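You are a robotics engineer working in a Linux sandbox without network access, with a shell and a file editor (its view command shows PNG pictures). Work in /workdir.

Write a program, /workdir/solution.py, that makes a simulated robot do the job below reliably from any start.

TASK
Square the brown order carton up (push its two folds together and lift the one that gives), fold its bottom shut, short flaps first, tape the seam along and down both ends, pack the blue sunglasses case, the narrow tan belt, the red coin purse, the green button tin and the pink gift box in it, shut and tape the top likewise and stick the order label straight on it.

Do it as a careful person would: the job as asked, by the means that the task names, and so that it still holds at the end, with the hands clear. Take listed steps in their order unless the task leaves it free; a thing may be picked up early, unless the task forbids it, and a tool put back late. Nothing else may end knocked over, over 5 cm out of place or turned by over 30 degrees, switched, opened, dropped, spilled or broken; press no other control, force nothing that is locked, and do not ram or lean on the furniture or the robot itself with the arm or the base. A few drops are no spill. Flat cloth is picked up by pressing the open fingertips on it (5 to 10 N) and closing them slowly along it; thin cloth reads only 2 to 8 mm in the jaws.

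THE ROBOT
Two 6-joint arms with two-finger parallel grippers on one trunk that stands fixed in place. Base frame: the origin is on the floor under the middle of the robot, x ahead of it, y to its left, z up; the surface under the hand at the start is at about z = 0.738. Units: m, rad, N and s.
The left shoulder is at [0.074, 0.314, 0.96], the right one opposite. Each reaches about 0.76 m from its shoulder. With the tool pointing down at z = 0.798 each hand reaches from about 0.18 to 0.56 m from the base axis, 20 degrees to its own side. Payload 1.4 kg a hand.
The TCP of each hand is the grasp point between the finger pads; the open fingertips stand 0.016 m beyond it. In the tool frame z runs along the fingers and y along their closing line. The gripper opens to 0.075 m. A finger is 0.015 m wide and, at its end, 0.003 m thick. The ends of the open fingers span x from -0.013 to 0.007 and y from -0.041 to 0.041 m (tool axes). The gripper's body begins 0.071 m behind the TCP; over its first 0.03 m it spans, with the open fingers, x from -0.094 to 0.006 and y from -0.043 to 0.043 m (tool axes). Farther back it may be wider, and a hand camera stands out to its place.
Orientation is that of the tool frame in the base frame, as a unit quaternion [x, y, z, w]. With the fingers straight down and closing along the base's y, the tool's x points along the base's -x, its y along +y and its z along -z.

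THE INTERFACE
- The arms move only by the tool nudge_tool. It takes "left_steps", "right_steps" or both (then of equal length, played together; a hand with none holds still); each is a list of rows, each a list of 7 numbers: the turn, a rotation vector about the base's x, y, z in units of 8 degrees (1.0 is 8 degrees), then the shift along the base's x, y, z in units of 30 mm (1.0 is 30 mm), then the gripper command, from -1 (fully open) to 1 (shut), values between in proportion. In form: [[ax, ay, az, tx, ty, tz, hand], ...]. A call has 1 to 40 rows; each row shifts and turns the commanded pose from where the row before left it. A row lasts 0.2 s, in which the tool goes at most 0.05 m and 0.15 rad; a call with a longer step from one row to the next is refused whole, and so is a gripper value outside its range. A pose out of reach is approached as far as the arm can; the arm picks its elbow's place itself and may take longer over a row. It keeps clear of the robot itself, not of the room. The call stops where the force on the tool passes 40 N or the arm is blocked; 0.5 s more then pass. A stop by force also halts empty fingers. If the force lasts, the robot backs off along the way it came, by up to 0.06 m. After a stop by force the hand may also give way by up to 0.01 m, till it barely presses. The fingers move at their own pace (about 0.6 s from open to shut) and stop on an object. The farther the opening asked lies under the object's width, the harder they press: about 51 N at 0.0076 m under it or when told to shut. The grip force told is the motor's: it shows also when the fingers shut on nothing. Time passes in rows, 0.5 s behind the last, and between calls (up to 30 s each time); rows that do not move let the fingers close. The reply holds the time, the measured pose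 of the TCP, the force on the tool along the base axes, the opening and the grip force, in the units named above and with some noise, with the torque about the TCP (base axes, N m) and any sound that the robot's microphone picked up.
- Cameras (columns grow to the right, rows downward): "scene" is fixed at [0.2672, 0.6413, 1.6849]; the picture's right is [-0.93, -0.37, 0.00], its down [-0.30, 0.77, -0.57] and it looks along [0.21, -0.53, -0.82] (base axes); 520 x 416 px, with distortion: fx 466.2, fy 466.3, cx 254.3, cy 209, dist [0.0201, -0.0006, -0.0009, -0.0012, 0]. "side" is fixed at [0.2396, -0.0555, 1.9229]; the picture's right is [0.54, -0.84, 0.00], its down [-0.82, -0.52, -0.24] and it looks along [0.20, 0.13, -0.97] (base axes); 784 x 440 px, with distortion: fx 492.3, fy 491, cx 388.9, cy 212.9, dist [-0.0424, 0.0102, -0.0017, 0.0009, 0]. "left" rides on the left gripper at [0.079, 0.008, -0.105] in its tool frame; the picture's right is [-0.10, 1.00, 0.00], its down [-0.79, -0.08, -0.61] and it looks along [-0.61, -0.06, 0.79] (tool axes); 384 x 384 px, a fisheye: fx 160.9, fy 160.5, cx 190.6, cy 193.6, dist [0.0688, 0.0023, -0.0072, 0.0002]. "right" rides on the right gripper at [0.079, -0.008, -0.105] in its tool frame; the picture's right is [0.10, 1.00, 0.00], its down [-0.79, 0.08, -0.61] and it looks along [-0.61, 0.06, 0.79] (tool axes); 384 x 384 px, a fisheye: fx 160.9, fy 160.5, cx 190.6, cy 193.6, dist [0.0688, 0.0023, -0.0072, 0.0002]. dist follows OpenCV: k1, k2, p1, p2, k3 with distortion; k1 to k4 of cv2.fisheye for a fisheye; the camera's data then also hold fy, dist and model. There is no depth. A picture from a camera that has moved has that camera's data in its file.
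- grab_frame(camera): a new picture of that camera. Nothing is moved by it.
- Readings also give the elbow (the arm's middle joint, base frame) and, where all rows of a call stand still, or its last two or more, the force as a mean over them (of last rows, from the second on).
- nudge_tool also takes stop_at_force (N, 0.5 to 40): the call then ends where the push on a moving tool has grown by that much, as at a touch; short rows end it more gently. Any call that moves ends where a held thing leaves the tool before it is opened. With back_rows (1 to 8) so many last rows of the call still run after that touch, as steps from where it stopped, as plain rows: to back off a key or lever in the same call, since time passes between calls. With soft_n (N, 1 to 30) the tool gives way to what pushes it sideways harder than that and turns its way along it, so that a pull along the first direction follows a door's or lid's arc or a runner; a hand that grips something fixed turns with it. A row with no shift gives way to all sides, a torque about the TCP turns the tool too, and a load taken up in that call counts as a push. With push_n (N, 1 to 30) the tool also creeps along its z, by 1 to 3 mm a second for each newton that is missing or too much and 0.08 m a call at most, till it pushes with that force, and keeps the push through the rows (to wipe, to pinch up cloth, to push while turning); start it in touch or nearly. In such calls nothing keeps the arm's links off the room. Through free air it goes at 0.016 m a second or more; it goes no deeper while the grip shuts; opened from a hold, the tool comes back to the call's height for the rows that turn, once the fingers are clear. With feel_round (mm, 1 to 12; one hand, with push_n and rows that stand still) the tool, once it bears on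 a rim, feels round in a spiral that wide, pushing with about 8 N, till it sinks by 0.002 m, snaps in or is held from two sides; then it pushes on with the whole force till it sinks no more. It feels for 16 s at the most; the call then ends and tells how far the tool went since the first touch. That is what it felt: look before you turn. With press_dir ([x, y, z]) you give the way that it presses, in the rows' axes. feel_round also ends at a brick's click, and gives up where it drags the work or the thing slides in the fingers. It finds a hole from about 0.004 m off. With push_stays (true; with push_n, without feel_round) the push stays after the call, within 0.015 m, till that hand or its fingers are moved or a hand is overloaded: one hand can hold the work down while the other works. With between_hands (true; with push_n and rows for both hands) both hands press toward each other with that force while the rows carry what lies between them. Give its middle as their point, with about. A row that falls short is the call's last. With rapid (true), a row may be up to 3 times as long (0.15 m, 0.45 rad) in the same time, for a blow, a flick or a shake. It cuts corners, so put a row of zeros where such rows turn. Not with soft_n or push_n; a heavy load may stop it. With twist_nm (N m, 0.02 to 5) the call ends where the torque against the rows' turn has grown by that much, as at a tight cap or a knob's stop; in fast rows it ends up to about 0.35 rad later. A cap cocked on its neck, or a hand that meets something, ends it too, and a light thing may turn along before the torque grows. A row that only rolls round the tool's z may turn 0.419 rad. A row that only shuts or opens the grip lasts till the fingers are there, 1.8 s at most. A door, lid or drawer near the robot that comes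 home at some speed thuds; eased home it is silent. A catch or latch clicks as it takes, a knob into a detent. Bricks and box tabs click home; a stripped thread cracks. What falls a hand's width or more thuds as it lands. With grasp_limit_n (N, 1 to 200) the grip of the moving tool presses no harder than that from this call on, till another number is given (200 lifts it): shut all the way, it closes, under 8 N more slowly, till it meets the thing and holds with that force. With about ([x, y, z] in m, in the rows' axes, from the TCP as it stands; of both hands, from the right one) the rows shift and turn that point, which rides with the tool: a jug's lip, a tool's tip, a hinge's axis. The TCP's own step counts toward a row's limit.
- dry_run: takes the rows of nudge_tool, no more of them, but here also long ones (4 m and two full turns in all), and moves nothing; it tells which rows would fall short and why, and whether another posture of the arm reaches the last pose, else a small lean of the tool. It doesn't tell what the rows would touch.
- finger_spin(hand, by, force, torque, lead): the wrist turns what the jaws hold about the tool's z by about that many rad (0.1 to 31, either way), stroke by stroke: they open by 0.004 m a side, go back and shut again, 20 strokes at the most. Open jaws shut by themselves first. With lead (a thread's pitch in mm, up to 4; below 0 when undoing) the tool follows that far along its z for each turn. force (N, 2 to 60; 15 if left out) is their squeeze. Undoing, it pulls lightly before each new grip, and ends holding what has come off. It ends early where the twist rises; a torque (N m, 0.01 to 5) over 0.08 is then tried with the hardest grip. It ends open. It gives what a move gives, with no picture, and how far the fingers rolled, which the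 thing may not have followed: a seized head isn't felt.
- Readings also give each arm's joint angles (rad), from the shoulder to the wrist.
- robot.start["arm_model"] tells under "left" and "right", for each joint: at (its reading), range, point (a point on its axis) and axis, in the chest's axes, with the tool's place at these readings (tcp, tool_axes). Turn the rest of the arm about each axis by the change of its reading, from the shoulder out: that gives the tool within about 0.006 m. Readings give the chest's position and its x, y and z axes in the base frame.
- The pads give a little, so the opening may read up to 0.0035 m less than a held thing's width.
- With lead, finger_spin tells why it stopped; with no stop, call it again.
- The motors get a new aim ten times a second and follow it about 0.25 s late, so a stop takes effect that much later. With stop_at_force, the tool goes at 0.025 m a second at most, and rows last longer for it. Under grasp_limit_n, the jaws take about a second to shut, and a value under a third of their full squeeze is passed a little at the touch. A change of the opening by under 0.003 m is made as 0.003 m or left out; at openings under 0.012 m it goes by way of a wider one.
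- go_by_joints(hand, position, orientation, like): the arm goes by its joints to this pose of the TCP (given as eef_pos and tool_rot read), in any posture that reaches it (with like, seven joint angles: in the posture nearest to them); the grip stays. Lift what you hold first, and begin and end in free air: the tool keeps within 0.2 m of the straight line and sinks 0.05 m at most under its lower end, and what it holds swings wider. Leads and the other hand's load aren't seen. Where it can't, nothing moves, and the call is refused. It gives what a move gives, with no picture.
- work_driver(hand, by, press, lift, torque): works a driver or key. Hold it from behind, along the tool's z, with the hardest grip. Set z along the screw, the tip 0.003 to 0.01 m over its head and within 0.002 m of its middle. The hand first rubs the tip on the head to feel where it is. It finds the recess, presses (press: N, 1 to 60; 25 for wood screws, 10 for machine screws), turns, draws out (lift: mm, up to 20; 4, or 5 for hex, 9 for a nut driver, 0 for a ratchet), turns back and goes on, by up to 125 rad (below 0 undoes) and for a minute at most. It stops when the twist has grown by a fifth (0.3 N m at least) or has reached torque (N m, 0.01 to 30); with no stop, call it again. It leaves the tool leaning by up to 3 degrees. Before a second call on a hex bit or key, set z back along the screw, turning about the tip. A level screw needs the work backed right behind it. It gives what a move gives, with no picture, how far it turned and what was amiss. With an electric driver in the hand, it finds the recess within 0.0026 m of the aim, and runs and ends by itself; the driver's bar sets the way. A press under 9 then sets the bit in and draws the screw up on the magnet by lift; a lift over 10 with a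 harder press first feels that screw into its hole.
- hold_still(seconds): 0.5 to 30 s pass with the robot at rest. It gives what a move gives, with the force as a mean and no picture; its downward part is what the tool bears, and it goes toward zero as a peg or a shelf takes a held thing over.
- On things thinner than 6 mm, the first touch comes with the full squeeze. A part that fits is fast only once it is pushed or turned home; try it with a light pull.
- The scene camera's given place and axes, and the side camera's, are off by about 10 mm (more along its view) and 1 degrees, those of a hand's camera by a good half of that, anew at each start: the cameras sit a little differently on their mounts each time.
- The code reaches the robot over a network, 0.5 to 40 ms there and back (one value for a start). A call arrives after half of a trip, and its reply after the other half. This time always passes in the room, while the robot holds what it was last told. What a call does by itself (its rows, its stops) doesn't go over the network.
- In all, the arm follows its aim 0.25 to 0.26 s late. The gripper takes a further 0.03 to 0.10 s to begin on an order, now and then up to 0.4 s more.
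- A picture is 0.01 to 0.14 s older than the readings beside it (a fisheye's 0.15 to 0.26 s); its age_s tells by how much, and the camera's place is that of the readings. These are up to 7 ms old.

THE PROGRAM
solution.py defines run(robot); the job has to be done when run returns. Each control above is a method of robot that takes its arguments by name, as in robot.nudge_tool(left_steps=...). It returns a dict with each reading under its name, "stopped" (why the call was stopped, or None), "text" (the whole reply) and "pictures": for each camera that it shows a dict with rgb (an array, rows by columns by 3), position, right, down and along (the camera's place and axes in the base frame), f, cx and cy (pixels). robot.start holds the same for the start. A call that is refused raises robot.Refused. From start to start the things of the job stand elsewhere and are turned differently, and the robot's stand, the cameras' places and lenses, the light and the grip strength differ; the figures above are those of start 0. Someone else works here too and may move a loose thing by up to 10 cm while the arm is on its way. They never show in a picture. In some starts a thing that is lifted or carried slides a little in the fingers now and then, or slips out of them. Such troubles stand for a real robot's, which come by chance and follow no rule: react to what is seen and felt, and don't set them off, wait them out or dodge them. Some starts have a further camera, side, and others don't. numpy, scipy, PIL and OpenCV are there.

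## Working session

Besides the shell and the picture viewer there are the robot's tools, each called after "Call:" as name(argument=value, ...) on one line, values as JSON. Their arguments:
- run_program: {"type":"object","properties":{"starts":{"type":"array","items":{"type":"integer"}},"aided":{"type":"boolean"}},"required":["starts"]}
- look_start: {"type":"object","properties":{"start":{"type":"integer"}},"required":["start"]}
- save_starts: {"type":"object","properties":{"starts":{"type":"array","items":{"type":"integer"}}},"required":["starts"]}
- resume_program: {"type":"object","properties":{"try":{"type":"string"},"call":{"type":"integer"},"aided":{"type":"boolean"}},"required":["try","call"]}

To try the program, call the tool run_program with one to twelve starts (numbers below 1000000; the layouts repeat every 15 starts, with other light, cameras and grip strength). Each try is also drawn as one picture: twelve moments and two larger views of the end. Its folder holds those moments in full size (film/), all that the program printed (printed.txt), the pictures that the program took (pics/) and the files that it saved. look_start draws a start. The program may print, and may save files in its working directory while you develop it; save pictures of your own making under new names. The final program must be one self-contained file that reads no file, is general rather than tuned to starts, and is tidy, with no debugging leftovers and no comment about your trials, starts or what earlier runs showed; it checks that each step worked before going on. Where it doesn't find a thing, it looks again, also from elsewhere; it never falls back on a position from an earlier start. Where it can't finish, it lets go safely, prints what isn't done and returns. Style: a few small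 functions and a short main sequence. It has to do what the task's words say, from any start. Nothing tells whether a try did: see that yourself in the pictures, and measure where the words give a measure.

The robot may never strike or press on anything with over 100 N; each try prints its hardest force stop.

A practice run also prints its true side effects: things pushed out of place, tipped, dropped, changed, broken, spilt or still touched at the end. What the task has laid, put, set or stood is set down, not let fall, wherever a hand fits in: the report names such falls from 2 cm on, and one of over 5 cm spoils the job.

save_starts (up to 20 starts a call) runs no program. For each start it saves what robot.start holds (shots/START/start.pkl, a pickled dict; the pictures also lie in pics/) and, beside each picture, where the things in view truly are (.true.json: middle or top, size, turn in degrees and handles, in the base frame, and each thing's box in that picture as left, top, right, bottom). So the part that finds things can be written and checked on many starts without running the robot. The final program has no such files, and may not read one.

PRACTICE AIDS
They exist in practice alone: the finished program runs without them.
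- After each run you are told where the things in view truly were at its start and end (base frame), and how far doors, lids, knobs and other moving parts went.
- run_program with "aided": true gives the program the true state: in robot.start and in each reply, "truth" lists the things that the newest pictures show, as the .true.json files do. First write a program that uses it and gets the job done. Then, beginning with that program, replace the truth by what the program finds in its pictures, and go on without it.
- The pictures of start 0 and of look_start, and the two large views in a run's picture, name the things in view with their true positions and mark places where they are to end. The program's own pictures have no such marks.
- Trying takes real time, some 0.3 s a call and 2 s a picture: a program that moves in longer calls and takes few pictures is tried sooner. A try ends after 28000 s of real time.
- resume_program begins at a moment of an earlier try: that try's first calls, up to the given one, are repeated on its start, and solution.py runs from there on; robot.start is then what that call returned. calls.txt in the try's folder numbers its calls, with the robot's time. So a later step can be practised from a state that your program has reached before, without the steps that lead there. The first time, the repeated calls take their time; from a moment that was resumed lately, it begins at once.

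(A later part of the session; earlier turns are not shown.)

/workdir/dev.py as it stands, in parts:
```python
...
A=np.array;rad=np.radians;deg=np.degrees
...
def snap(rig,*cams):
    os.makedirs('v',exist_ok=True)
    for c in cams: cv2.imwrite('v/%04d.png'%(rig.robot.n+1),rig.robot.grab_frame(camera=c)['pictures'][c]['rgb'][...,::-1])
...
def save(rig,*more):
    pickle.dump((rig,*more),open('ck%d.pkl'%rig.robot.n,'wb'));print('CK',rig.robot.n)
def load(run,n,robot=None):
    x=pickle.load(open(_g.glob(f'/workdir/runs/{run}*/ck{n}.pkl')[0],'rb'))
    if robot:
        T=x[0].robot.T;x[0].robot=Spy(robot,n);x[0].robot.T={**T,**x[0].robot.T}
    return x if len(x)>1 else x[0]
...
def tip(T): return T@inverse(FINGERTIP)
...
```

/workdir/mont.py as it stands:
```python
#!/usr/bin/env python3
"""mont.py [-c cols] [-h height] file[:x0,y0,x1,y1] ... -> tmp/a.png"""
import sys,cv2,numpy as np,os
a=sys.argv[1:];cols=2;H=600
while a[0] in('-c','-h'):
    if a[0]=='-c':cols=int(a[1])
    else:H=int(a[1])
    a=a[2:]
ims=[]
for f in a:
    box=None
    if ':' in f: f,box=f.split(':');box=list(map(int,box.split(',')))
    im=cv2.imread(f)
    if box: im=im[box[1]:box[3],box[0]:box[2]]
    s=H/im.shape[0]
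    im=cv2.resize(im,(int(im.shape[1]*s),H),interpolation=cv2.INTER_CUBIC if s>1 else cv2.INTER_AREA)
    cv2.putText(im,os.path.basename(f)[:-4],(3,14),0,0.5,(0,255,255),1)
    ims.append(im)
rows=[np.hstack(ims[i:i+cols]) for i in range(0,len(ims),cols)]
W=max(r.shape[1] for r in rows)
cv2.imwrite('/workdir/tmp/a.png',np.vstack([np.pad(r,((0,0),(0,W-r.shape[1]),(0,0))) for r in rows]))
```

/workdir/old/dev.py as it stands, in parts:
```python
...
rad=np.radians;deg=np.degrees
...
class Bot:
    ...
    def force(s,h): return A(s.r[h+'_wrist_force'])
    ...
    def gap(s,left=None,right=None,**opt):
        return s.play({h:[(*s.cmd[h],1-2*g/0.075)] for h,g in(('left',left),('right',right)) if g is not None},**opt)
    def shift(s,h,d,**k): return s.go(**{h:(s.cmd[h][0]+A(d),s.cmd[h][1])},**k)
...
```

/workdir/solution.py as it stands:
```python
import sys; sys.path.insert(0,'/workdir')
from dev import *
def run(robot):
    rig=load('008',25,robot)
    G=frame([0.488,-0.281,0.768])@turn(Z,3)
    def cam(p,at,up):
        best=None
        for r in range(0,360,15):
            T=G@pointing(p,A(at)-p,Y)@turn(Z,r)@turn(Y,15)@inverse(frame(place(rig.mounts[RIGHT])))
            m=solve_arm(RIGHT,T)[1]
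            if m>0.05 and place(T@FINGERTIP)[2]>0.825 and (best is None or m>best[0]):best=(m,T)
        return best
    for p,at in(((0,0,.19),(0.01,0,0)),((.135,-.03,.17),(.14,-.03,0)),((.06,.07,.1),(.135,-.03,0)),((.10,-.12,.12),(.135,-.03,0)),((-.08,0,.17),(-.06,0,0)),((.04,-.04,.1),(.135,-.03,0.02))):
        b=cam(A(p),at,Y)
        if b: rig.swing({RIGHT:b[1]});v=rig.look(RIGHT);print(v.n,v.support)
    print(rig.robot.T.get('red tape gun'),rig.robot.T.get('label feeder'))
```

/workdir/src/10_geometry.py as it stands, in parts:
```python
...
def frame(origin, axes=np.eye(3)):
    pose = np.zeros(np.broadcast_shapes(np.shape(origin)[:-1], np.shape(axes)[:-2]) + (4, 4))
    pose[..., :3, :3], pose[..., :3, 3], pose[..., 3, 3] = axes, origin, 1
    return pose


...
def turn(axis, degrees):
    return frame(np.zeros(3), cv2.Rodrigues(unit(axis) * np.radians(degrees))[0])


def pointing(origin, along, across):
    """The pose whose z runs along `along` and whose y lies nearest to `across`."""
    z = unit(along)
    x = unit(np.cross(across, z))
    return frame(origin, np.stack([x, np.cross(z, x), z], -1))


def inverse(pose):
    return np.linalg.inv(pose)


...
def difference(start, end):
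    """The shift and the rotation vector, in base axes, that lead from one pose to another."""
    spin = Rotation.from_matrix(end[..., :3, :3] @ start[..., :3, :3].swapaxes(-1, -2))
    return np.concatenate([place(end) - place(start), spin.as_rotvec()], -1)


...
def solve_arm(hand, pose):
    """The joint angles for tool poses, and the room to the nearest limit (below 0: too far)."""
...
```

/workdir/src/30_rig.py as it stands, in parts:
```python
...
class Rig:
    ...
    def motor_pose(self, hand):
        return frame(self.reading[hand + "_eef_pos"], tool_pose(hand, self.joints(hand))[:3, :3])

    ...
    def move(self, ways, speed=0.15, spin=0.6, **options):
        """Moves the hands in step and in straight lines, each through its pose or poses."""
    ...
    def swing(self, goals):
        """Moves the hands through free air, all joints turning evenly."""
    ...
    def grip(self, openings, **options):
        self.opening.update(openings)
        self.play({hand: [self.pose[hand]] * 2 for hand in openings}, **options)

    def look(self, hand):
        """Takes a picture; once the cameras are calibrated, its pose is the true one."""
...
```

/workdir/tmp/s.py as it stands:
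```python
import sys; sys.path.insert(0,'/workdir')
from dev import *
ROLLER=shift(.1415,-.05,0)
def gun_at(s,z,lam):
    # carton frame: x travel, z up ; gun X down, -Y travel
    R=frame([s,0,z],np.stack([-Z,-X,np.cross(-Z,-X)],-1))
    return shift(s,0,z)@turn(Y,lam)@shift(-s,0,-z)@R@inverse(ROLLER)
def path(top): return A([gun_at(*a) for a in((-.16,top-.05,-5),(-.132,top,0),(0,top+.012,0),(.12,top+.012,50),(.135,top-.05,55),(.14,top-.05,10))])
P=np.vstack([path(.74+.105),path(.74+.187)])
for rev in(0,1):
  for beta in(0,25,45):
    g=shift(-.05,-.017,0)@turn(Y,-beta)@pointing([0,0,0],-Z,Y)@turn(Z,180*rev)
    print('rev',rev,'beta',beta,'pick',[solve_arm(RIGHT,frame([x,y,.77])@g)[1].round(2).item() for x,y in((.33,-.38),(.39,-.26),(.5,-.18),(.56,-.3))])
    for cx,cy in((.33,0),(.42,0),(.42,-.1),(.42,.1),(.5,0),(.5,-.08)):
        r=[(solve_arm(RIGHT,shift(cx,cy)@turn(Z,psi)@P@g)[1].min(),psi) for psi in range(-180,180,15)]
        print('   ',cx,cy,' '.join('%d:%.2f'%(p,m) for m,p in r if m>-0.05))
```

View /workdir/tmp/a.png

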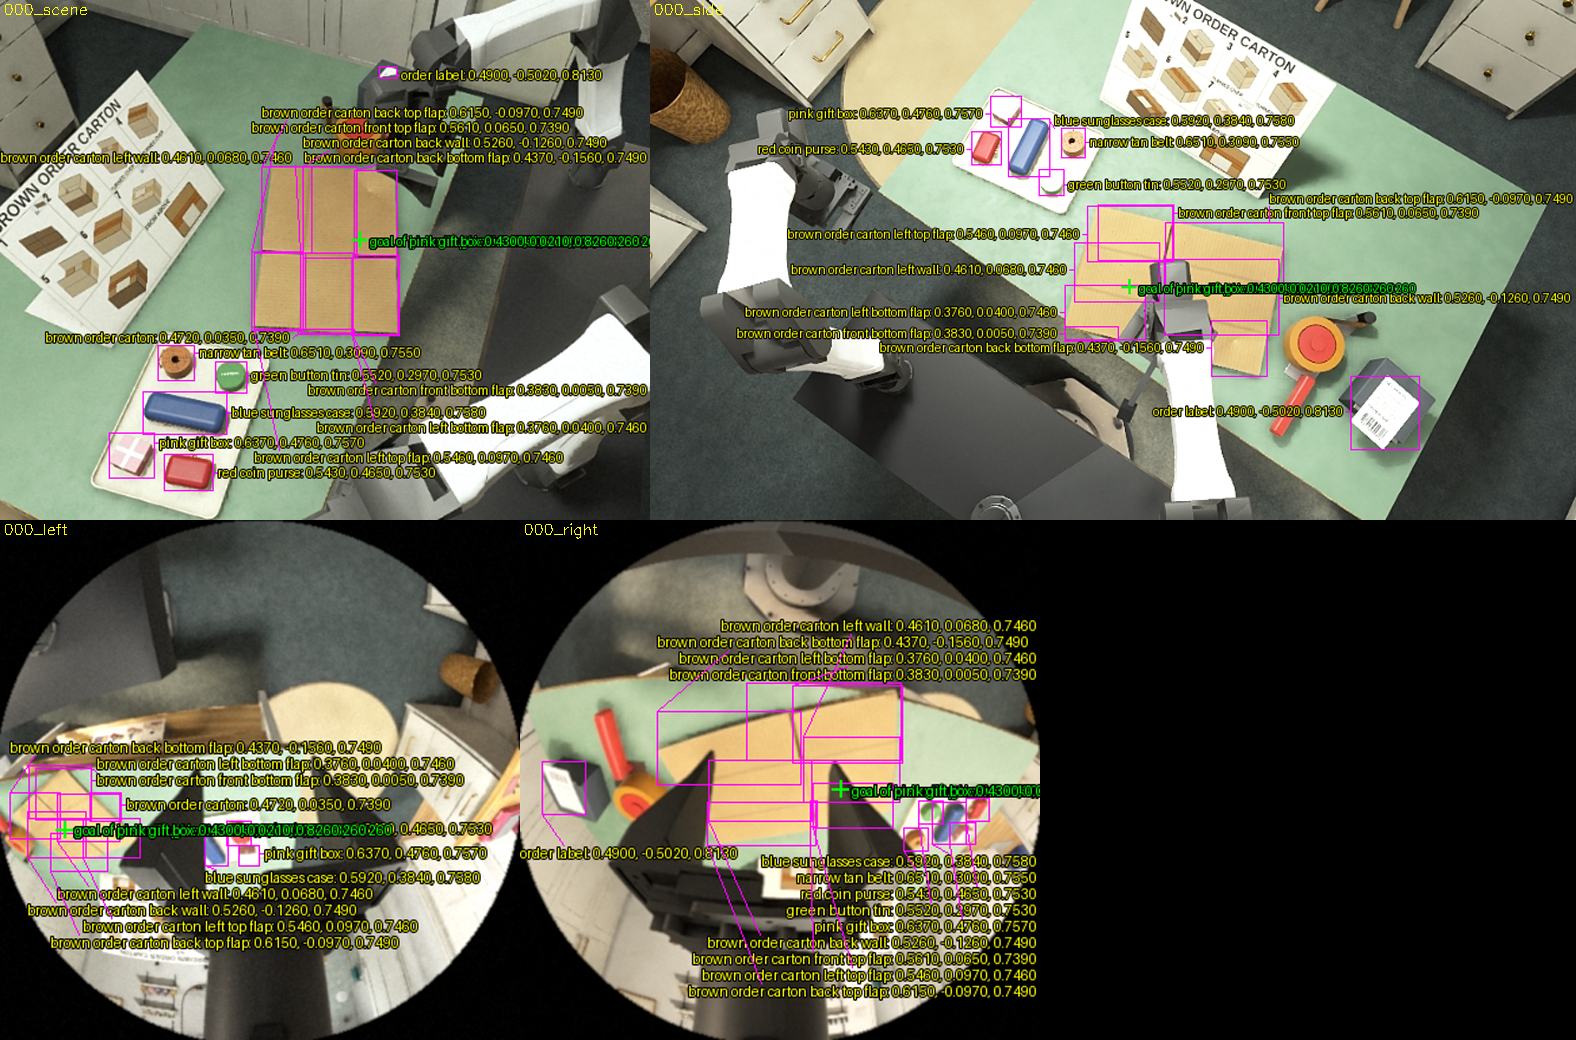

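```bash
cd /workdir && python mont.py -c 3 -h 560 runs/010_start4/v/0027.png runs/010_start4/v/0029.png runs/010_start4/v/0031.png; cat runs/009_start4/solution.py; cat runs/009_start4/printed.txt | head -60; cat runs/008_start4/solution.py;  cat runs/008_start4/printed.txt | head -60
```

```text
import sys; sys.path.insert(0,'/workdir')
from dev import *
def run(robot):
    rig=load('008',25,robot)
    c=rig.robot.T['brown order carton'];zt=c['foot_top_z'][0]
    C=frame(c['centre'][:2]+[zt])@turn(Z,c['yaw']+90)@shift(0,.12,0)
    P=lambda a,z,t:tip(C@shift(0,-a,z)@turn(X,t)@turn(Y,-20)@pointing([0,0,0],-Z,Y))
    rig.swing({LEFT:P(-.02,.08,-15),RIGHT:P(.425,.08,15)})
    rig.move({LEFT:P(-.012,.004,-15),RIGHT:P(.425,.005,15)})
    rig.move({LEFT:P(-.004,.004,-15),RIGHT:P(.415,.005,15)})
    for d in (0.41,.404,.398):
        rig.move({LEFT:P(-.004,0,-15),RIGHT:P(d,.005,15)});st(rig,d)
    arc=lambda th,r,al:P(0.24+r*np.cos(rad(th)),r*np.sin(rad(th)),al)
    Lf=lambda t:P(-.002,0.001,-t)
    for th,r,al in ((10,.158,15),(20,.158,20),(30,.158,30),(40,.158,50),(50,.15,60),(55,.135,60),(70,.135,55),(90,.135,50)):
        rig.move({LEFT:Lf(15+th/4),RIGHT:arc(th,r,al)},.06);st(rig,th)
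    snap(rig,'scene','right')
    for top in (90,105,120):
        rig.move({LEFT:Lf(top-54),RIGHT:arc(90,.135,45)})
        rig.move({RIGHT:arc(top,.135,40)});st(rig,top)
        rig.move({RIGHT:[arc(t,.135,45) for t in np.linspace(top,top-55,6)]});st(rig,'back')
    snap(rig,'scene','left','right');save(rig)
29 0.41 L e[-1  1  1] F[-3  0  5] R e[ 1 -1  1] F[-2 -1  1] | lw=2 [0.511, 0.155, 0.741] -95.0 0
30 0.404 L e[-1  1  1] F[-2 -1  4] R e[ 1 -3  0] F[-1 -1  0] | lw=2 [0.512, 0.158, 0.741] -95.0 0
31 0.398 L e[-1  1  1] F[-3  1  3] R e[ 0 -8 -1] F[-3 -5  1] | lw=2 [0.512, 0.159, 0.742] -95.0 0
32 10 L e[0 4 0] F[-2  1  3] R e[-2 -8 -4] F[ 0 -2 -1] | lw=2 [0.511, 0.16, 0.747] -96.0 2
33 20 L e[0 5 0] F[-2  2  4] R e[ -2 -11  -6] F[ 3 -2 -2] | lw=2 [0.512, 0.162, 0.754] -95.0 6
34 30 L e[0 6 1] F[-2  2  3] R e[ -3 -17 -11] F[ 0 -5 -1] | lw=2 [0.512, 0.164, 0.76] -96.0 8
35 40 L e[ 2 11  0] F[-3  6  7] R e[  7 -22 -16] F[  0 -13   2] | lw=2 [0.518, 0.171, 0.766] -94.0 11
36 50 L e[ 4 16  0] F[-2  8  9] R e[ 3 -4 -4] F[ 0 -2  0] | lw=2 [0.52, 0.181, 0.781] -94.0 19
37 55 L e[4 9 1] F[0 1 2] R e[-2 -1 -1] F[-1 -2  0] | lw=2 [0.519, 0.175, 0.788] -95.0 23
38 70 L e[ 4 10  0] F[-4  5  6] R e[ 0 -3  2] F[-3 -5  1] | lw=33 [0.519, 0.17, 0.773] -95.0 15
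39 90 L e[4 8 1] F[-2  4  5] R e[ 0 -1  0] F[-3 -3  0] | lw=31 [0.518, 0.175, 0.794] -96.0 26
43 90 L e[4 7 1] F[0 5 4] R e[ 0 -1  1] F[-3 -2  0] | lw=31 rw=31 [0.519, 0.176, 0.8] -95.0 29
44 back L e[4 6 1] F[0 4 3] R e[ 0 -1 -1] F[-1 -1  0] | lw=26 rw=26 [0.518, 0.163, 0.756] -95.0 7
46 105 L e[4 6 1] F[-1  3  3] R e[ 0 -6 -3] F[-3 -3  0] | lw=47 rw=47 [0.536, 0.172, 0.799] -96.0 28
47 back L e[2 3 1] F[-2  1  1] R e[ 0 -2 -3] F[1 1 0] | lw=36 rw=36 [0.535, 0.157, 0.76] -95.0 9
49 120 L e[ 3  1 16] F[ 0  2 12] R e[-1 -1  1] F[-3 -4  0] | lw=43 rbf=2 rw=43 [0.568, 0.175, 0.816] -95.0 39
50 back L e[ 3  1 16] F[ 2  4 12] R e[-2 -2 -3] F[ 3  0 -1] | lw=39 rbf=1 rw=39 [0.561, 0.158, 0.767] -98.0 13
CK 53
import sys; sys.path.insert(0,'/workdir')
from dev import *
def run(robot):
    rig=Rig(Spy(robot));t=time.process_time();survey(rig);print(time.process_time()-t)
    for h in HANDS: print(deg(rig.offsets[h]),place(rig.mounts[h])*1000)
    rig.grip({LEFT:0,RIGHT:0});save(rig)
    c=rig.robot.T['brown order carton'];zt=c['foot_top_z'][0];print(zt)
    C=frame(c['centre'][:2]+[zt])@turn(Z,c['yaw']+90)@shift(0,.12,0)
    P=lambda a,z,t:tip(C@shift(0,-a,z)@turn(X,t)@turn(Y,-20)@pointing([0,0,0],-Z,Y))
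    rig.swing({LEFT:P(-.02,.08,-20),RIGHT:P(.425,.08,15)})
    rig.move({LEFT:P(-.02,.02,-20),RIGHT:P(.425,.02,15)})
    for k in range(2):
      for h in HANDS:
        t=time.process_time();v=rig.true_up(h);print(h,v.support,dmm(rig.pose[h],v.tool),time.process_time()-t)
      rig.move({LEFT:P(-.02,.012,-20),RIGHT:P(.425,.012,15)})
    for z in(.006,.003,0,-.003,-.006):
        rig.move({LEFT:P(-.02,z,-20),RIGHT:P(.425,z,15)});st(rig,z)
    for h in HANDS:
        v=rig.look(h);print(h,v.support,place(inverse(C)@v.tool@FINGERTIP)*1000)
1.4516041800000001
[ 0.475  0.424 -0.226  0.644  1.507  1.352] [  79.058    8.079 -106.907]
[ 0.726  0.156  0.171 -0.487  1.448 -2.506] [ 71.79   -3.476 -88.94 ]
CK 25
0.739
left 53 [0.7 1.5 0.5] [0.14 0.12 0.45] 0.07087489999999996
right 59 [ 0.5 -0.3  1.8] [-0.3  -0.21 -0.07] 0.06427163000000014
left 38 [-0.2  0.3 -0.6] [ 0.25 -0.12  0.09] 0.06670741000000002
right 62 [ 0.7 -1.2  0.1] [ 0.06  0.06 -0.01] 0.06631004000000007
34 0.006 L e[0 2 0] F[0 0 0] R e[ 0 -1  2] F[-1  0  1] | lw=2 rw=2 [0.511, 0.155, 0.741] -95.0 0
35 0.003 L e[-1  1  0] F[0 0 0] R e[ 0 -1  1] F[0 0 1] | lw=2 rw=2 [0.511, 0.155, 0.741] -95.0 0
36 0 L e[-1  1  1] F[-1  1  3] R e[ 0 -1  3] F[-3 -2  6] | lw=2 rw=2 [0.511, 0.155, 0.741] -95.0 0
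37 -0.003 L e[0 1 4] F[-4  1  6] R e[ 0 -1  5] F[-4 -3 11] | lw=2 rw=2 [0.511, 0.155, 0.741] -95.0 0
38 -0.006 L e[0 1 6] F[-4  4 11] R e[ 0 -1  7] F[-6 -4 17] | lw=2 rw=2 [0.511, 0.155, 0.741] -95.0 0
left 29 [-1.464 18.351 -0.408]
right 47 [   0.031 -424.807    1.233]
```

View /workdir/tmp/a.png

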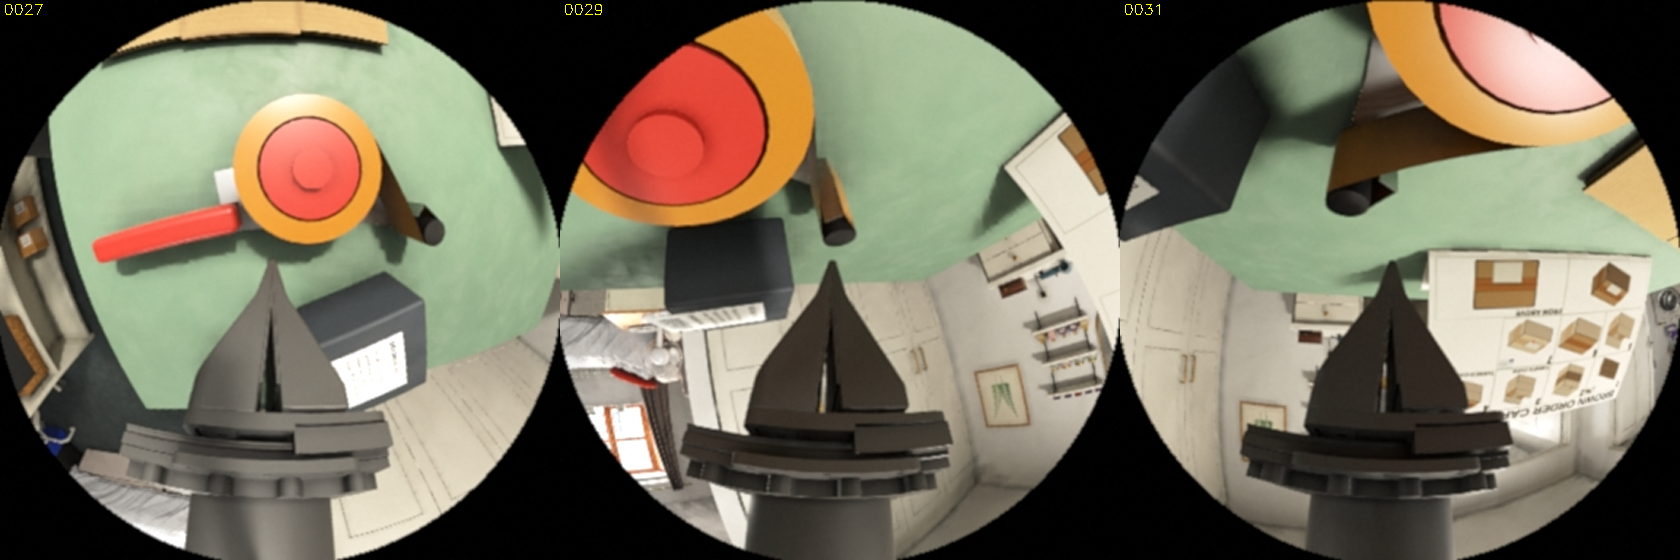

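```bash
cd /workdir && cat tmp/s2.py; cat > tmp/t.py <<'E'
import sys; sys.path.insert(0,'/workdir')
from dev import *
ROLLER=shift(0.1415,-0.05,0)
def hold(beta,gx=-0.045): return shift(gx,-0.017,0)@turn(Y,-beta)@pointing([0,0,0],-Z,Y)
def gun(p,psi,lam): # roller centre at p, travel heading psi
    return frame(p)@turn(Z,psi)@turn(Y,lam)@frame([0,0,0],A([[0,0,-1.],[-1,0,0],[0,1,0]]).T)@inverse(ROLLER)
G=frame([0.488,-0.281,0.768])@turn(Z,3)
for beta in (0,20,35):
    print('beta',beta,solve_arm(RIGHT,G@hold(beta))[1])
    for psi in (180,190,200,210):
        print(psi,[[round(float(solve_arm(RIGHT,gun(A([.5,-.06,.767])+s*A([np.cos(rad(psi)),np.sin(rad(psi)),0]),psi,l)@hold(beta))[1]),2) for l in(-50,-25,0,25,50)] for s in (0,.1)])
E
python tmp/t.py
```

```text
exec(open('tmp/s.py').read().split('P=np')[0])
for top in(.105,.187):
  P=path(.74+top)
  for beta in(-30,-15,15,30,45,60):
    g=shift(-.05,-.017,0)@turn(Y,-beta)@pointing([0,0,0],-Z,Y)
    print('top',top,'beta',beta,'pick',[solve_arm(RIGHT,frame([x,y,.77])@g)[1].round(2).item() for x,y in((.33,-.38),(.39,-.26),(.5,-.18),(.56,-.3))])
    for cx,cy in((.33,0),(.42,0),(.42,-.1),(.42,.1),(.5,0),(.5,-.08)):
        r=[(solve_arm(RIGHT,shift(cx,cy)@turn(Z,psi)@P@g)[1].min(),psi) for psi in range(0,360,10)]
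        if max(r)[0]>-.05:print('   ',cx,cy,' '.join('%d:%.2f'%(p,m) for m,p in r if m>-0.05))
print('reverse pick by gun yaw')
for beta in(-15,0,15,30):
  g=shift(-.05,-.017,0)@turn(Y,-beta)@pointing([0,0,0],-Z,-Y)
  for x,y in((.33,-.38),(.39,-.26),(.5,-.18),(.56,-.3)):
    ok=[a for a in range(-120,121,5) if solve_arm(RIGHT,frame([x,y,.77])@turn(Z,a)@g)[1]>0.03]
    print(beta,x,y,max([a for a in ok if a<0],default=None),min([a for a in ok if a>0],default=None))
beta 0 0.7560430146044597
180 [[-0.21, -0.65, -1.08, -0.65, -0.21], [-0.21, -0.65, -1.08, -0.65, -0.39]]
190 [[-2.81, -1.88, -1.28, -1.02, -0.66], [-1.14, -1.22, -0.79, -0.54, -0.29]]
200 [[-3.36, -2.41, -1.31, -1.27, -0.81], [-1.47, -1.22, -0.97, -0.66, -0.41]]
210 [[-3.85, -2.9, -1.79, -1.28, -1.05], [-1.95, -1.23, -1.27, -0.81, -0.55]]
beta 20 1.042949131482625
180 [[-2.25, -0.56, 0.09, 0.11, 0.21], [-0.42, 0.04, -0.01, 0.02, 0.14]]
190 [[-3.2, -1.56, 0.21, 0.3, 0.29], [-1.28, -0.18, 0.32, 0.3, 0.28]]
200 [[-3.93, -2.37, -0.66, 0.29, 0.19], [-1.95, -0.64, -0.02, 0.3, 0.2]]
210 [[-4.52, -3.03, -1.4, -0.38, 0.03], [-2.51, -1.25, -0.56, -0.11, 0.04]]
beta 35 0.7454332549511369
180 [[-3.07, -1.15, 0.21, 0.2, 0.25], [-1.15, 0.19, 0.14, 0.11, 0.08]]
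190 [[-3.85, -1.92, 0.14, 0.49, 0.49], [-1.84, -0.39, 0.49, 0.5, 0.21]]
200 [[-4.52, -2.6, -0.53, 0.52, 0.41], [-2.44, -0.82, 0.16, 0.51, 0.36]]
210 [[-5.07, -3.19, -1.16, 0.24, 0.34], [-2.97, -1.39, -0.24, 0.33, 0.37]]
```

```bash
cd /workdir && cat >> dev.py <<'E'
ROLLER=shift(0.1415,-0.05,0)
def hold(beta,gx=-0.045,gz=0): return shift(gx,-0.017,gz)@turn(Y,-beta)@pointing([0,0,0],-Z,Y)
def gun(p,psi,lam): return frame(p)@turn(Z,psi)@turn(Y,lam)@frame([0,0,0],A([[0,0,-1.],[-1,0,0],[0,1,0]]).T)@inverse(ROLLER)
def ft(rig,tag,h=RIGHT):
    d=difference(rig.sent[h],rig.motor_pose(h))
    print(rig.robot.n,tag,'e',(d[:3]*1000).round().astype(int),deg(d[3:]).round().astype(int),'F',rig.force(h).round().astype(int),'T',A(rig.reading[h+'_wrist_torque']).round(1),'gap %.1f'%(1000*rig.gap(h)),flush=True)
E
cat > solution.py <<'E'
import sys; sys.path.insert(0,'/workdir')
from dev import *
def run(robot):
    rig=load('008',25,robot)
    G=frame([0.488,-0.281,0.768])@turn(Z,3);g=hold(30,-.045,-.006)
    rig.opening[RIGHT]=.06
    rig.swing({RIGHT:shift(z=.08)@G@g});rig.move({RIGHT:G@g});rig.look(RIGHT);rig.grip({RIGHT:0});ft(rig,'grip');rig.look(RIGHT)
    rig.move({RIGHT:shift(z=.2)@G@g});ft(rig,'lift');rig.look(RIGHT)
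    rig.swing({RIGHT:gun([.53,-.06,.83],185,10)@g,LEFT:pointing([.5,.11,.87],[0.1,-1,-.3],-X)});ft(rig,'turned')
    rig.look(RIGHT);rig.look(LEFT);snap(rig,'scene');print(rig.robot.now.get('red tape gun'));save(rig)
E
python - <<'E'
from dev import *
for a in (X,-X,Z,-Z):print(solve_arm(LEFT,pointing([.5,.11,.87],[0.1,-1,-.3],a)))
E
```

```text
(array([ 0.104,  0.656,  1.783,  0.108,  0.353, -0.975]), np.float64(0.3175428024934125))
(array([0.044, 0.877, 1.767, 0.049, 0.323, 2.011]), np.float64(0.047747119640916935))
(array([ 0.094,  0.642,  2.032, -0.105,  0.347, -2.541]), np.float64(-0.4818250752365145))
(array([0.058, 0.895, 1.514, 0.248, 0.329, 0.507]), np.float64(0.29399575858601146))
```

Call:
resume_program(try="008_start4", call=25, aided=true)

```text
start 4: the program ran to its end; ended at 40 s after 11 calls; force stops 0; side effects: ord gun is still touched; picture: runs/011_start4/film.png
truly, at the start (base frame, m): brown order carton middle [0.511, 0.155, 0.741], turned -95.0 degrees; blue sunglasses case middle [0.521, 0.509, 0.76], turned -55.0 degrees; brown order carton inside top [0.467, 0.159, 0.828], turned -95.0 degrees; narrow tan belt middle [0.565, 0.595, 0.757], turned -58.0 degrees; red coin purse middle [0.47, 0.43, 0.755], turned -53.0 degrees; green button tin middle [0.617, 0.51, 0.755], turned -38.0 degrees; pink gift box middle [0.419, 0.51, 0.758], turned -64.0 degrees; order label middle [0.549, -0.458, 0.814], turned -74.0 degrees; brown order carton back bottom flap middle [0.403, -0.006, 0.751], turned to 0.0 degrees (shut 90.0, open 0.0); brown order carton right bottom flap middle [0.404, -0.041, 0.744], turned to -0.0 degrees (shut 90.0, open 0.0); brown order carton front bottom flap middle [0.418, 0.163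, 0.741], turned to 0.0 degrees (shut 90.0, open 0.0); brown order carton back wall middle [0.497, -0.014, 0.751], turned to 178.0 degrees (shut 90.0, open 0.0); brown order carton left bottom flap middle [0.425, 0.198, 0.748], turned to 0.0 degrees (shut 90.0, open 0.0); brown order carton left wall middle [0.514, 0.19, 0.748], turned to 2.0 degrees (shut 90.0, open 0.0); brown order carton back top flap middle [0.59, -0.022, 0.751], turned to 0.0 degrees (shut 90.0, open 0.0); cream picking tray middle [0.519, 0.508, 0.745], turned -58.0 degrees
truly, at the end (base frame, m): blue sunglasses case middle [0.521, 0.509, 0.76], turned -55.0 degrees; brown order carton inside top [0.467, 0.159, 0.828], turned -95.0 degrees; narrow tan belt middle [0.565, 0.595, 0.757], turned -58.0 degrees; red coin purse middle [0.47, 0.43, 0.755], turned -53.0 degrees; green button tin middle [0.617, 0.51, 0.755], turned -38.0 degrees; pink gift box middle [0.419, 0.51, 0.758], turned -64.0 degrees; order label middle [0.549, -0.458, 0.814], turned -74.0 degrees; red tape gun middle [0.555, -0.064, 0.963], turned -18.0 degrees; brown order carton left wall middle [0.514, 0.19, 0.748], turned to 2.0 degrees (shut 90.0, open 0.0); brown order carton front bottom flap middle [0.418, 0.163, 0.741], turned to 0.0 degrees (shut 90.0, open 0.0); brown order carton left bottom flap middle [0.425, 0.198, 0.748], turned to 0.0 degrees (shut 90.0, open 0.0); brown order carton front top flap middle [0.605, 0.147, 0.741], turned to 0.0 degrees (shut 90.0, open 0.0); brown order carton back wall middle [0.497, -0.014, 0.751], turned to 178.0 degrees (shut 90.0, open 0.0); brown order carton left top flap middle [0.604, 0.183, 0.748], turned to 0.0 degrees (shut 90.0, open 0.0); brown order carton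 back bottom flap middle [0.403, -0.006, 0.751], turned to 0.0 degrees (shut 90.0, open 0.0); brown order carton back top flap middle [0.59, -0.022, 0.751], turned to 0.0 degrees (shut 90.0, open 0.0)
truly, parts that move: brown order carton back bottom flap turns from 90 (shut) to 0 (open) degrees: 0 at the start, 0 to 0 on the way, 0 at the end; brown order carton right bottom flap turns from 90 (shut) to 0 (open) degrees: -0 at the start, -0 to -0 on the way, -0 at the end; brown order carton front bottom flap turns from 90 (shut) to 0 (open) degrees: 0 at the start, 0 to 0 on the way, 0 at the end; brown order carton back wall turns from 90 (shut) to 0 (open) degrees: 178 at the start, 178 to 178 on the way, 178 at the end; brown order carton left bottom flap turns from 90 (shut) to 0 (open) degrees: 0 at the start, 0 to 0 on the way, 0 at the end; brown order carton left wall turns from 90 (shut) to 0 (open) degrees: 2 at the start, 2 to 2 on the way, 2 at the end; brown order carton back top flap turns from 90 (shut) to 0 (open) degrees: 0 at the start, 0 to 0 on the way, 0 at the end; brown order carton right wall turns from 90 (shut) to 0 (open) degrees: 2 at the start, 2 to 2 on the way, 2 at the end
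29 grip e [-1  0  0] [0 0 0] F [-2  0  3] T [ 0.   0.1 -0. ] gap 21.8
31 lift e [-10  -1  -8] [0 3 0] F [ 0  0 -6] T [-0.1  0.3  0. ] gap 21.8
33 turned e [  1  -3 -13] [-3  1 -1] F [ 2  0 -4] T [-0.   0.1 -0. ] gap 21.8
{'name': 'red tape gun', 'centre': [0.555, -0.064, 0.963], 'size': [0.307, 0.125, 0.058], 'yaw': -18.0, 'tilt': 87, 'foot_top_z': [0.801, 1.126], 'handles': [[0.523, -0.061, 1.053]]}
CK 36
```

```bash
cd /workdir && python mont.py -c 3 -h 520 runs/011_start4/v/00{28,30,32,34,35,36}.png
```

```text
(no output)
```

View /workdir/tmp/a.png

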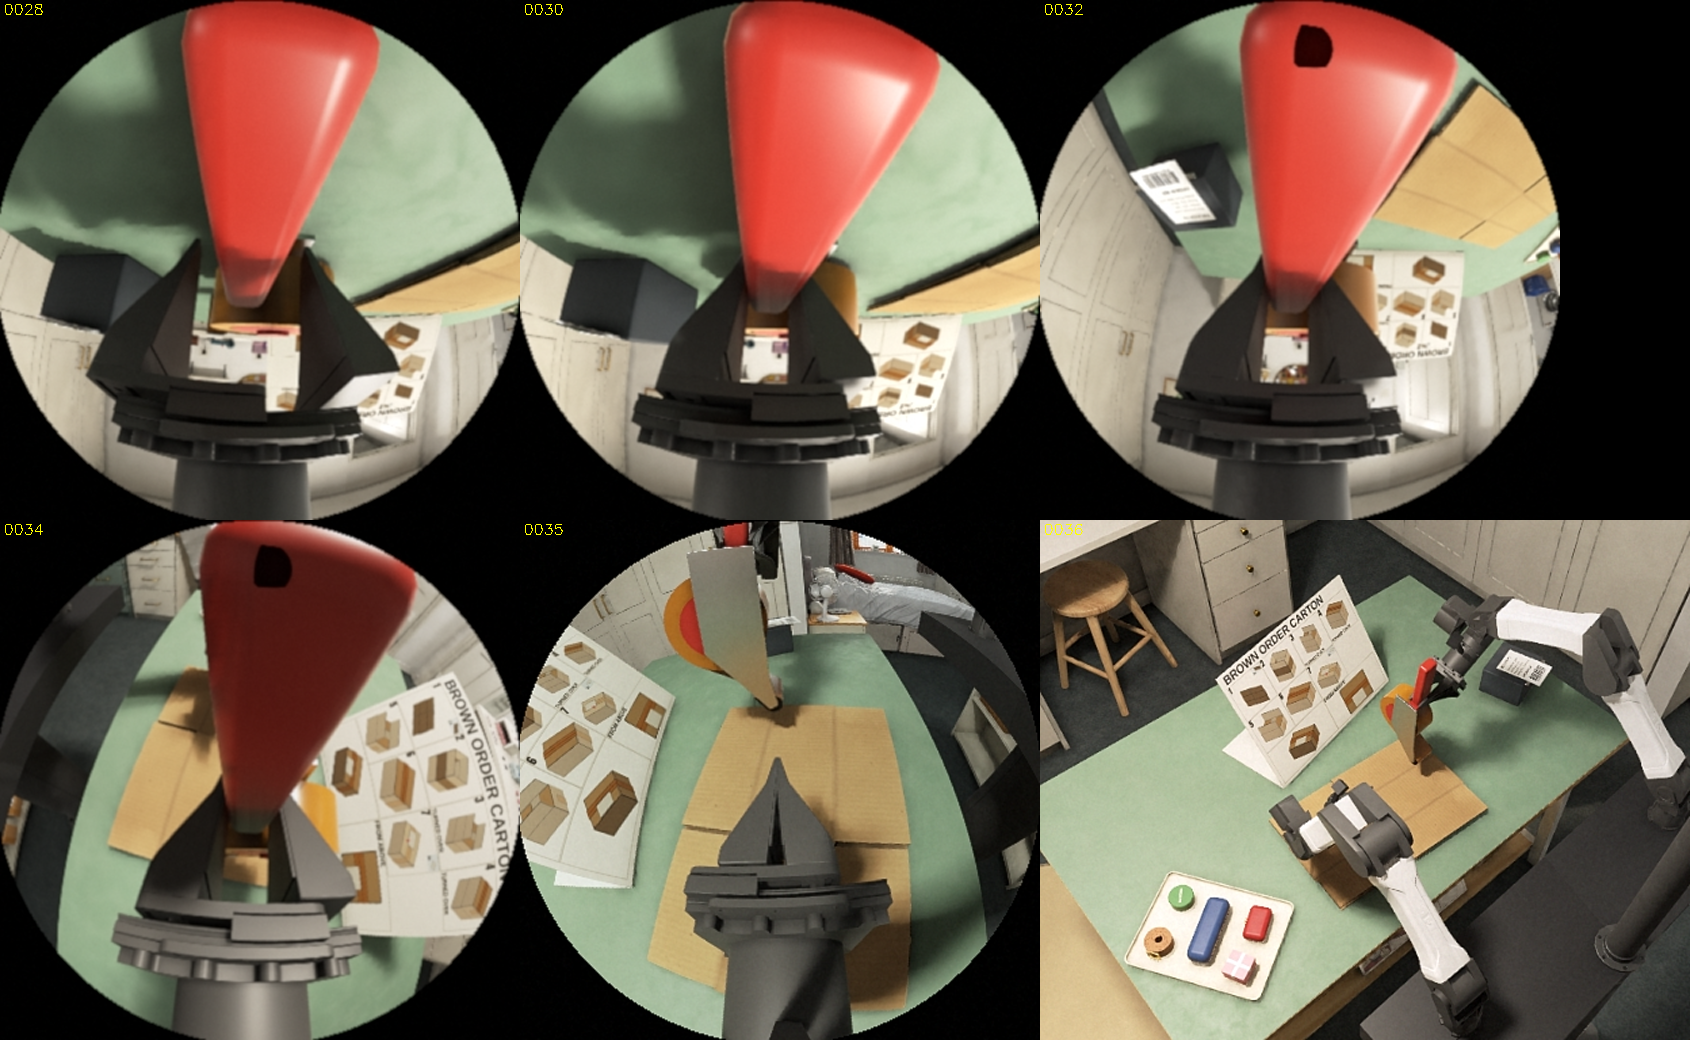

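```bash
cd /workdir && cat > solution.py <<'E'
import sys; sys.path.insert(0,'/workdir')
from dev import *
def run(robot):
    rig=load('011',36,robot)
    g=hold(30,-.045,-.006)
    P=lambda s,z,l:gun(A([.58,-.06,z])+s*A([np.cos(rad(183)),np.sin(rad(183)),0]),183,l)@g
    L=lambda z:tip(pointing([.54,.04,z],[0.0,-1,-.55],-X))
    rig.move({RIGHT:P(0,.81,20),LEFT:L(.78)});rig.move({LEFT:L(.742)});ft(rig,'L',LEFT);ft(rig,'over');rig.look(LEFT)
    for z in(.79,.78,.772):rig.move({RIGHT:P(0,z,20)},.04);ft(rig,z)
    rig.look(LEFT)
    for s in(.02,.04,.06,.09,.12):
        rig.move({RIGHT:P(s,.772,20)},.04);ft(rig,s)
    rig.look(LEFT);print([ (k,v) for k,v in rig.robot.now.items() if 'tape' in k]);save(rig)
    rig.move({RIGHT:P(.13,.81,20)},.04);ft(rig,'up');rig.look(LEFT)
    for l in(0,-15,-30):
        rig.move({RIGHT:P(.14,.81,l)},.04);ft(rig,l);rig.look(LEFT)
    print([ (k,v) for k,v in rig.robot.now.items() if 'tape' in k]);snap(rig,'scene');save(rig)
E
```

```text
(no output)
```

Call:
resume_program(try="011_start4", call=36, aided=true)

```text
start 4: the program crashed; ended at 58 s after 20 calls; force stops 1, the hardest at 43 N; side effects: ord gun is still touched; ord carton left is still touched; picture: runs/012_start4/film.png
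truly, at the start (base frame, m): brown order carton middle [0.511, 0.155, 0.741], turned -95.0 degrees; blue sunglasses case middle [0.521, 0.509, 0.76], turned -55.0 degrees; brown order carton inside top [0.467, 0.159, 0.828], turned -95.0 degrees; narrow tan belt middle [0.565, 0.595, 0.757], turned -58.0 degrees; red coin purse middle [0.47, 0.43, 0.755], turned -53.0 degrees; green button tin middle [0.617, 0.51, 0.755], turned -38.0 degrees; pink gift box middle [0.419, 0.51, 0.758], turned -64.0 degrees; order label middle [0.549, -0.458, 0.814], turned -74.0 degrees; brown order carton back bottom flap middle [0.403, -0.006, 0.751], turned to 0.0 degrees (shut 90.0, open 0.0); brown order carton right bottom flap middle [0.404, -0.041, 0.744], turned to -0.0 degrees (shut 90.0, open 0.0); brown order carton front bottom flap middle [0.418, 0.163, 0.741], turned to 0.0 degrees (shut 90.0, open 0.0); brown order carton back wall middle [0.497, -0.014, 0.751], turned to 178.0 degrees (shut 90.0, open 0.0); brown order carton left bottom flap middle [0.425, 0.198, 0.748], turned to 0.0 degrees (shut 90.0, open 0.0); brown order carton left wall middle [0.514, 0.19, 0.748], turned to 2.0 degrees (shut 90.0, open 0.0); brown order carton back top flap middle [0.59, -0.022, 0.751], turned to 0.0 degrees (shut 90.0, open 0.0); cream picking tray middle [0.519, 0.508, 0.745], turned -58.0 degrees
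truly, at the end (base frame, m): blue sunglasses case middle [0.521, 0.509, 0.76], turned -55.0 degrees; brown order carton inside top [0.484, 0.14, 0.828], turned -95.0 degrees; narrow tan belt middle [0.565, 0.595, 0.757], turned -58.0 degrees; red coin purse middle [0.47, 0.43, 0.755], turned -53.0 degrees; green button tin middle [0.617, 0.51, 0.755], turned -38.0 degrees; pink gift box middle [0.419, 0.51, 0.758], turned -64.0 degrees; order label middle [0.549, -0.458, 0.814], turned -74.0 degrees; red tape gun middle [0.52, -0.071, 0.909], turned -160.0 degrees; brown order carton back wall middle [0.512, -0.034, 0.751], turned to 178.0 degrees (shut 90.0, open 0.0); brown order carton front top flap middle [0.621, 0.127, 0.741], turned to 0.0 degrees (shut 90.0, open 0.0); brown order carton back top flap middle [0.605, -0.043, 0.75], turned to 0.4 degrees (shut 90.0, open 0.0); brown order carton left wall middle [0.531, 0.171, 0.748], turned to 2.0 degrees (shut 90.0, open 0.0); brown order carton left top flap middle [0.621, 0.162, 0.748], turned to 0.0 degrees (shut 90.0, open 0.0); brown order carton front bottom flap middle [0.435, 0.145, 0.741], turned to 0.0 degrees (shut 90.0, open 0.0); brown order carton back bottom flap middle [0.418, -0.025, 0.751], turned to 0.0 degrees (shut 90.0, open 0.0); brown order carton left bottom flap middle [0.442, 0.179, 0.748], turned to 0.0 degrees (shut 90.0, open 0.0)
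truly, parts that move: brown order carton back bottom flap turns from 90 (shut) to 0 (open) degrees: 0 at the start, 0 to 0 on the way, 0 at the end; brown order carton right bottom flap turns from 90 (shut) to 0 (open) degrees: -0 at the start, -0 to -0 on the way, -0 at the end; brown order carton front bottom flap turns from 90 (shut) to 0 (open) degrees: 0 at the start, 0 to 0 on the way, 0 at the end; brown order carton back wall turns from 90 (shut) to 0 (open) degrees: 178 at the start, 178 to 178 on the way, 178 at the end; brown order carton left bottom flap turns from 90 (shut) to 0 (open) degrees: 0 at the start, 0 to 0 on the way, 0 at the end; brown order carton left wall turns from 90 (shut) to 0 (open) degrees: 2 at the start, 2 to 2 on the way, 2 at the end; brown order carton back top flap turns from 90 (shut) to 0 (open) degrees: 0 at the start, 0 to 0.4 on the way, 0.4 at the end; brown order carton right wall turns from 90 (shut) to 0 (open) degrees: 2 at the start, 2 to 2 on the way, 2 at the end
-23] [-4  5 -2] F [ 0  0 -3] T [0.1 0.2 0. ] gap 21.8
40 0.79 e [ -2  -4 -22] [-4  5 -2] F [ 0  1 -2] T [0.1 0.2 0. ] gap 21.8
41 0.78 e [ -2  -3 -14] [-3  4 -2] F [-1  0  1] T [-0.   0.1 -0. ] gap 21.8
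42 0.772 e [-1 -1 -7] [-1  3 -1] F [-2 -1  3] T [-0.1  0.1  0. ] gap 21.8
44 0.02 e [ 1 -2 -8] [-1  1  0] F [ 2 -1  3] T [ 0.  -0.1 -0. ] gap 21.8
45 0.04 e [-1 -1 -7] [-1  1  0] F [ 3 -1  3] T [-0.1 -0.1 -0. ] gap 21.8
46 0.06 e [-1 -1 -7] [-1  2  0] F [ 3 -1  2] T [ 0.  -0.1  0. ] gap 21.8
47 0.09 e [ 1  0 -7] [-1  1  0] F [2 0 2] T [ 0.  -0.1 -0. ] gap 21.8
48 0.12 e [ 1 -1 -7] [-1  1  0] F [ 3 -1  2] T [ 0.  -0.1  0. ] gap 21.8
[('red tape gun', {'name': 'red tape gun', 'centre': [0.459, -0.066, 0.915], 'size': [0.307, 0.125, 0.058], 'yaw': 1.0, 'tilt': 89, 'foot_top_z': [0.749, 1.08], 'handles': [[0.412, -0.068, 0.998]]})]
CK 49
50 up e [ -2  -5 -23] [-4  5 -2] F [ 2  1 -6] T [0.  0.1 0. ] gap 21.8
52 0 e [ -2  -6 -25] [-6  4 -1] F [-3  0 -5] T [0.1 0.1 0. ] gap 21.8
54 -15 e [ -3  -5 -24] [-6  3  0] F [-4  0 -4] T [ 0. -0.  0.] gap 21.8
!! reach right 6 7 -0.66 [0.15  1.384 0.24  1.881 0.482 1.754]
Traceback (most recent call last):
  File "solution.py", line 16, in run
    rig.move({RIGHT:P(.14,.81,l)},.04);ft(rig,l);rig.look(LEFT)
    ~~~~~~~~^^^^^^^^^^^^^^^^^^^^^^^^^^
  File "/workdir/src/30_rig.py", line 61, in move
    return self.play({hand: np.vstack([blend(*leg) for leg in zip(way, way[1:], counts)])
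           ~~~~~~~~~^^^^^^^^^^^^^^^^^^^^^^^^^^^^^^^^^^^^^^^^^^^^^^^^^^^^^^^^^^^^^^^^^^^^^
  File "/workdir/dev.py", line 49, in _play2
    return _play(s,paths,**o)
  File "/workdir/src/30_rig.py", line 45, in play
    self.reading = self.robot.nudge_tool(**steps, **options)
                   ~~~~~~~~~~~~~~~~~~~~~^^^^^^^^^^^^^^^^^^^^
  File "/workdir/dev.py", line 18, in f
    s.n+=1;r=getattr(s.r,k)(**kw);s.took(r);return r
             ~~~~~~~~~~~~~~^^^^^^
Refused: row 3 steps farther than a row can; nothing moved
```

```bash
cd /workdir && head -5 runs/012_start4/printed.txt | cut -c1-400; ls runs/012_start4/v; python mont.py -c 3 -h 480 runs/012_start4/v/00{39,43,49,51,53,55}.png:60,20,320,220
```

```text
  # 38 ['stopped in row 2 (left hand): the force on the tool passed its limit at 43 N (the readings are from after the stop); the commanded pose is now the measured one']
38 L e [0 0 0] [0 0 0] F [-4  2 10] T [1.  0.  0.2] gap 0.2
38 over e [ -2  -4 -23] [-4  5 -2] F [ 0  0 -3] T [0.1 0.2 0. ] gap 21.8
40 0.79 e [ -2  -4 -22] [-4  5 -2] F [ 0  1 -2] T [0.1 0.2 0. ] gap 21.8
41 0.78 e [ -2  -3 -14] [-3  4 -2] F [-1  0  1] T [-0.   0.1 -0. ] gap 21.8
0039.pkl
0039.png
0043.pkl
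0043.png
0049.pkl
0049.png
0051.pkl
0051.png
0053.pkl
0053.png
0055.pkl
0055.png
```

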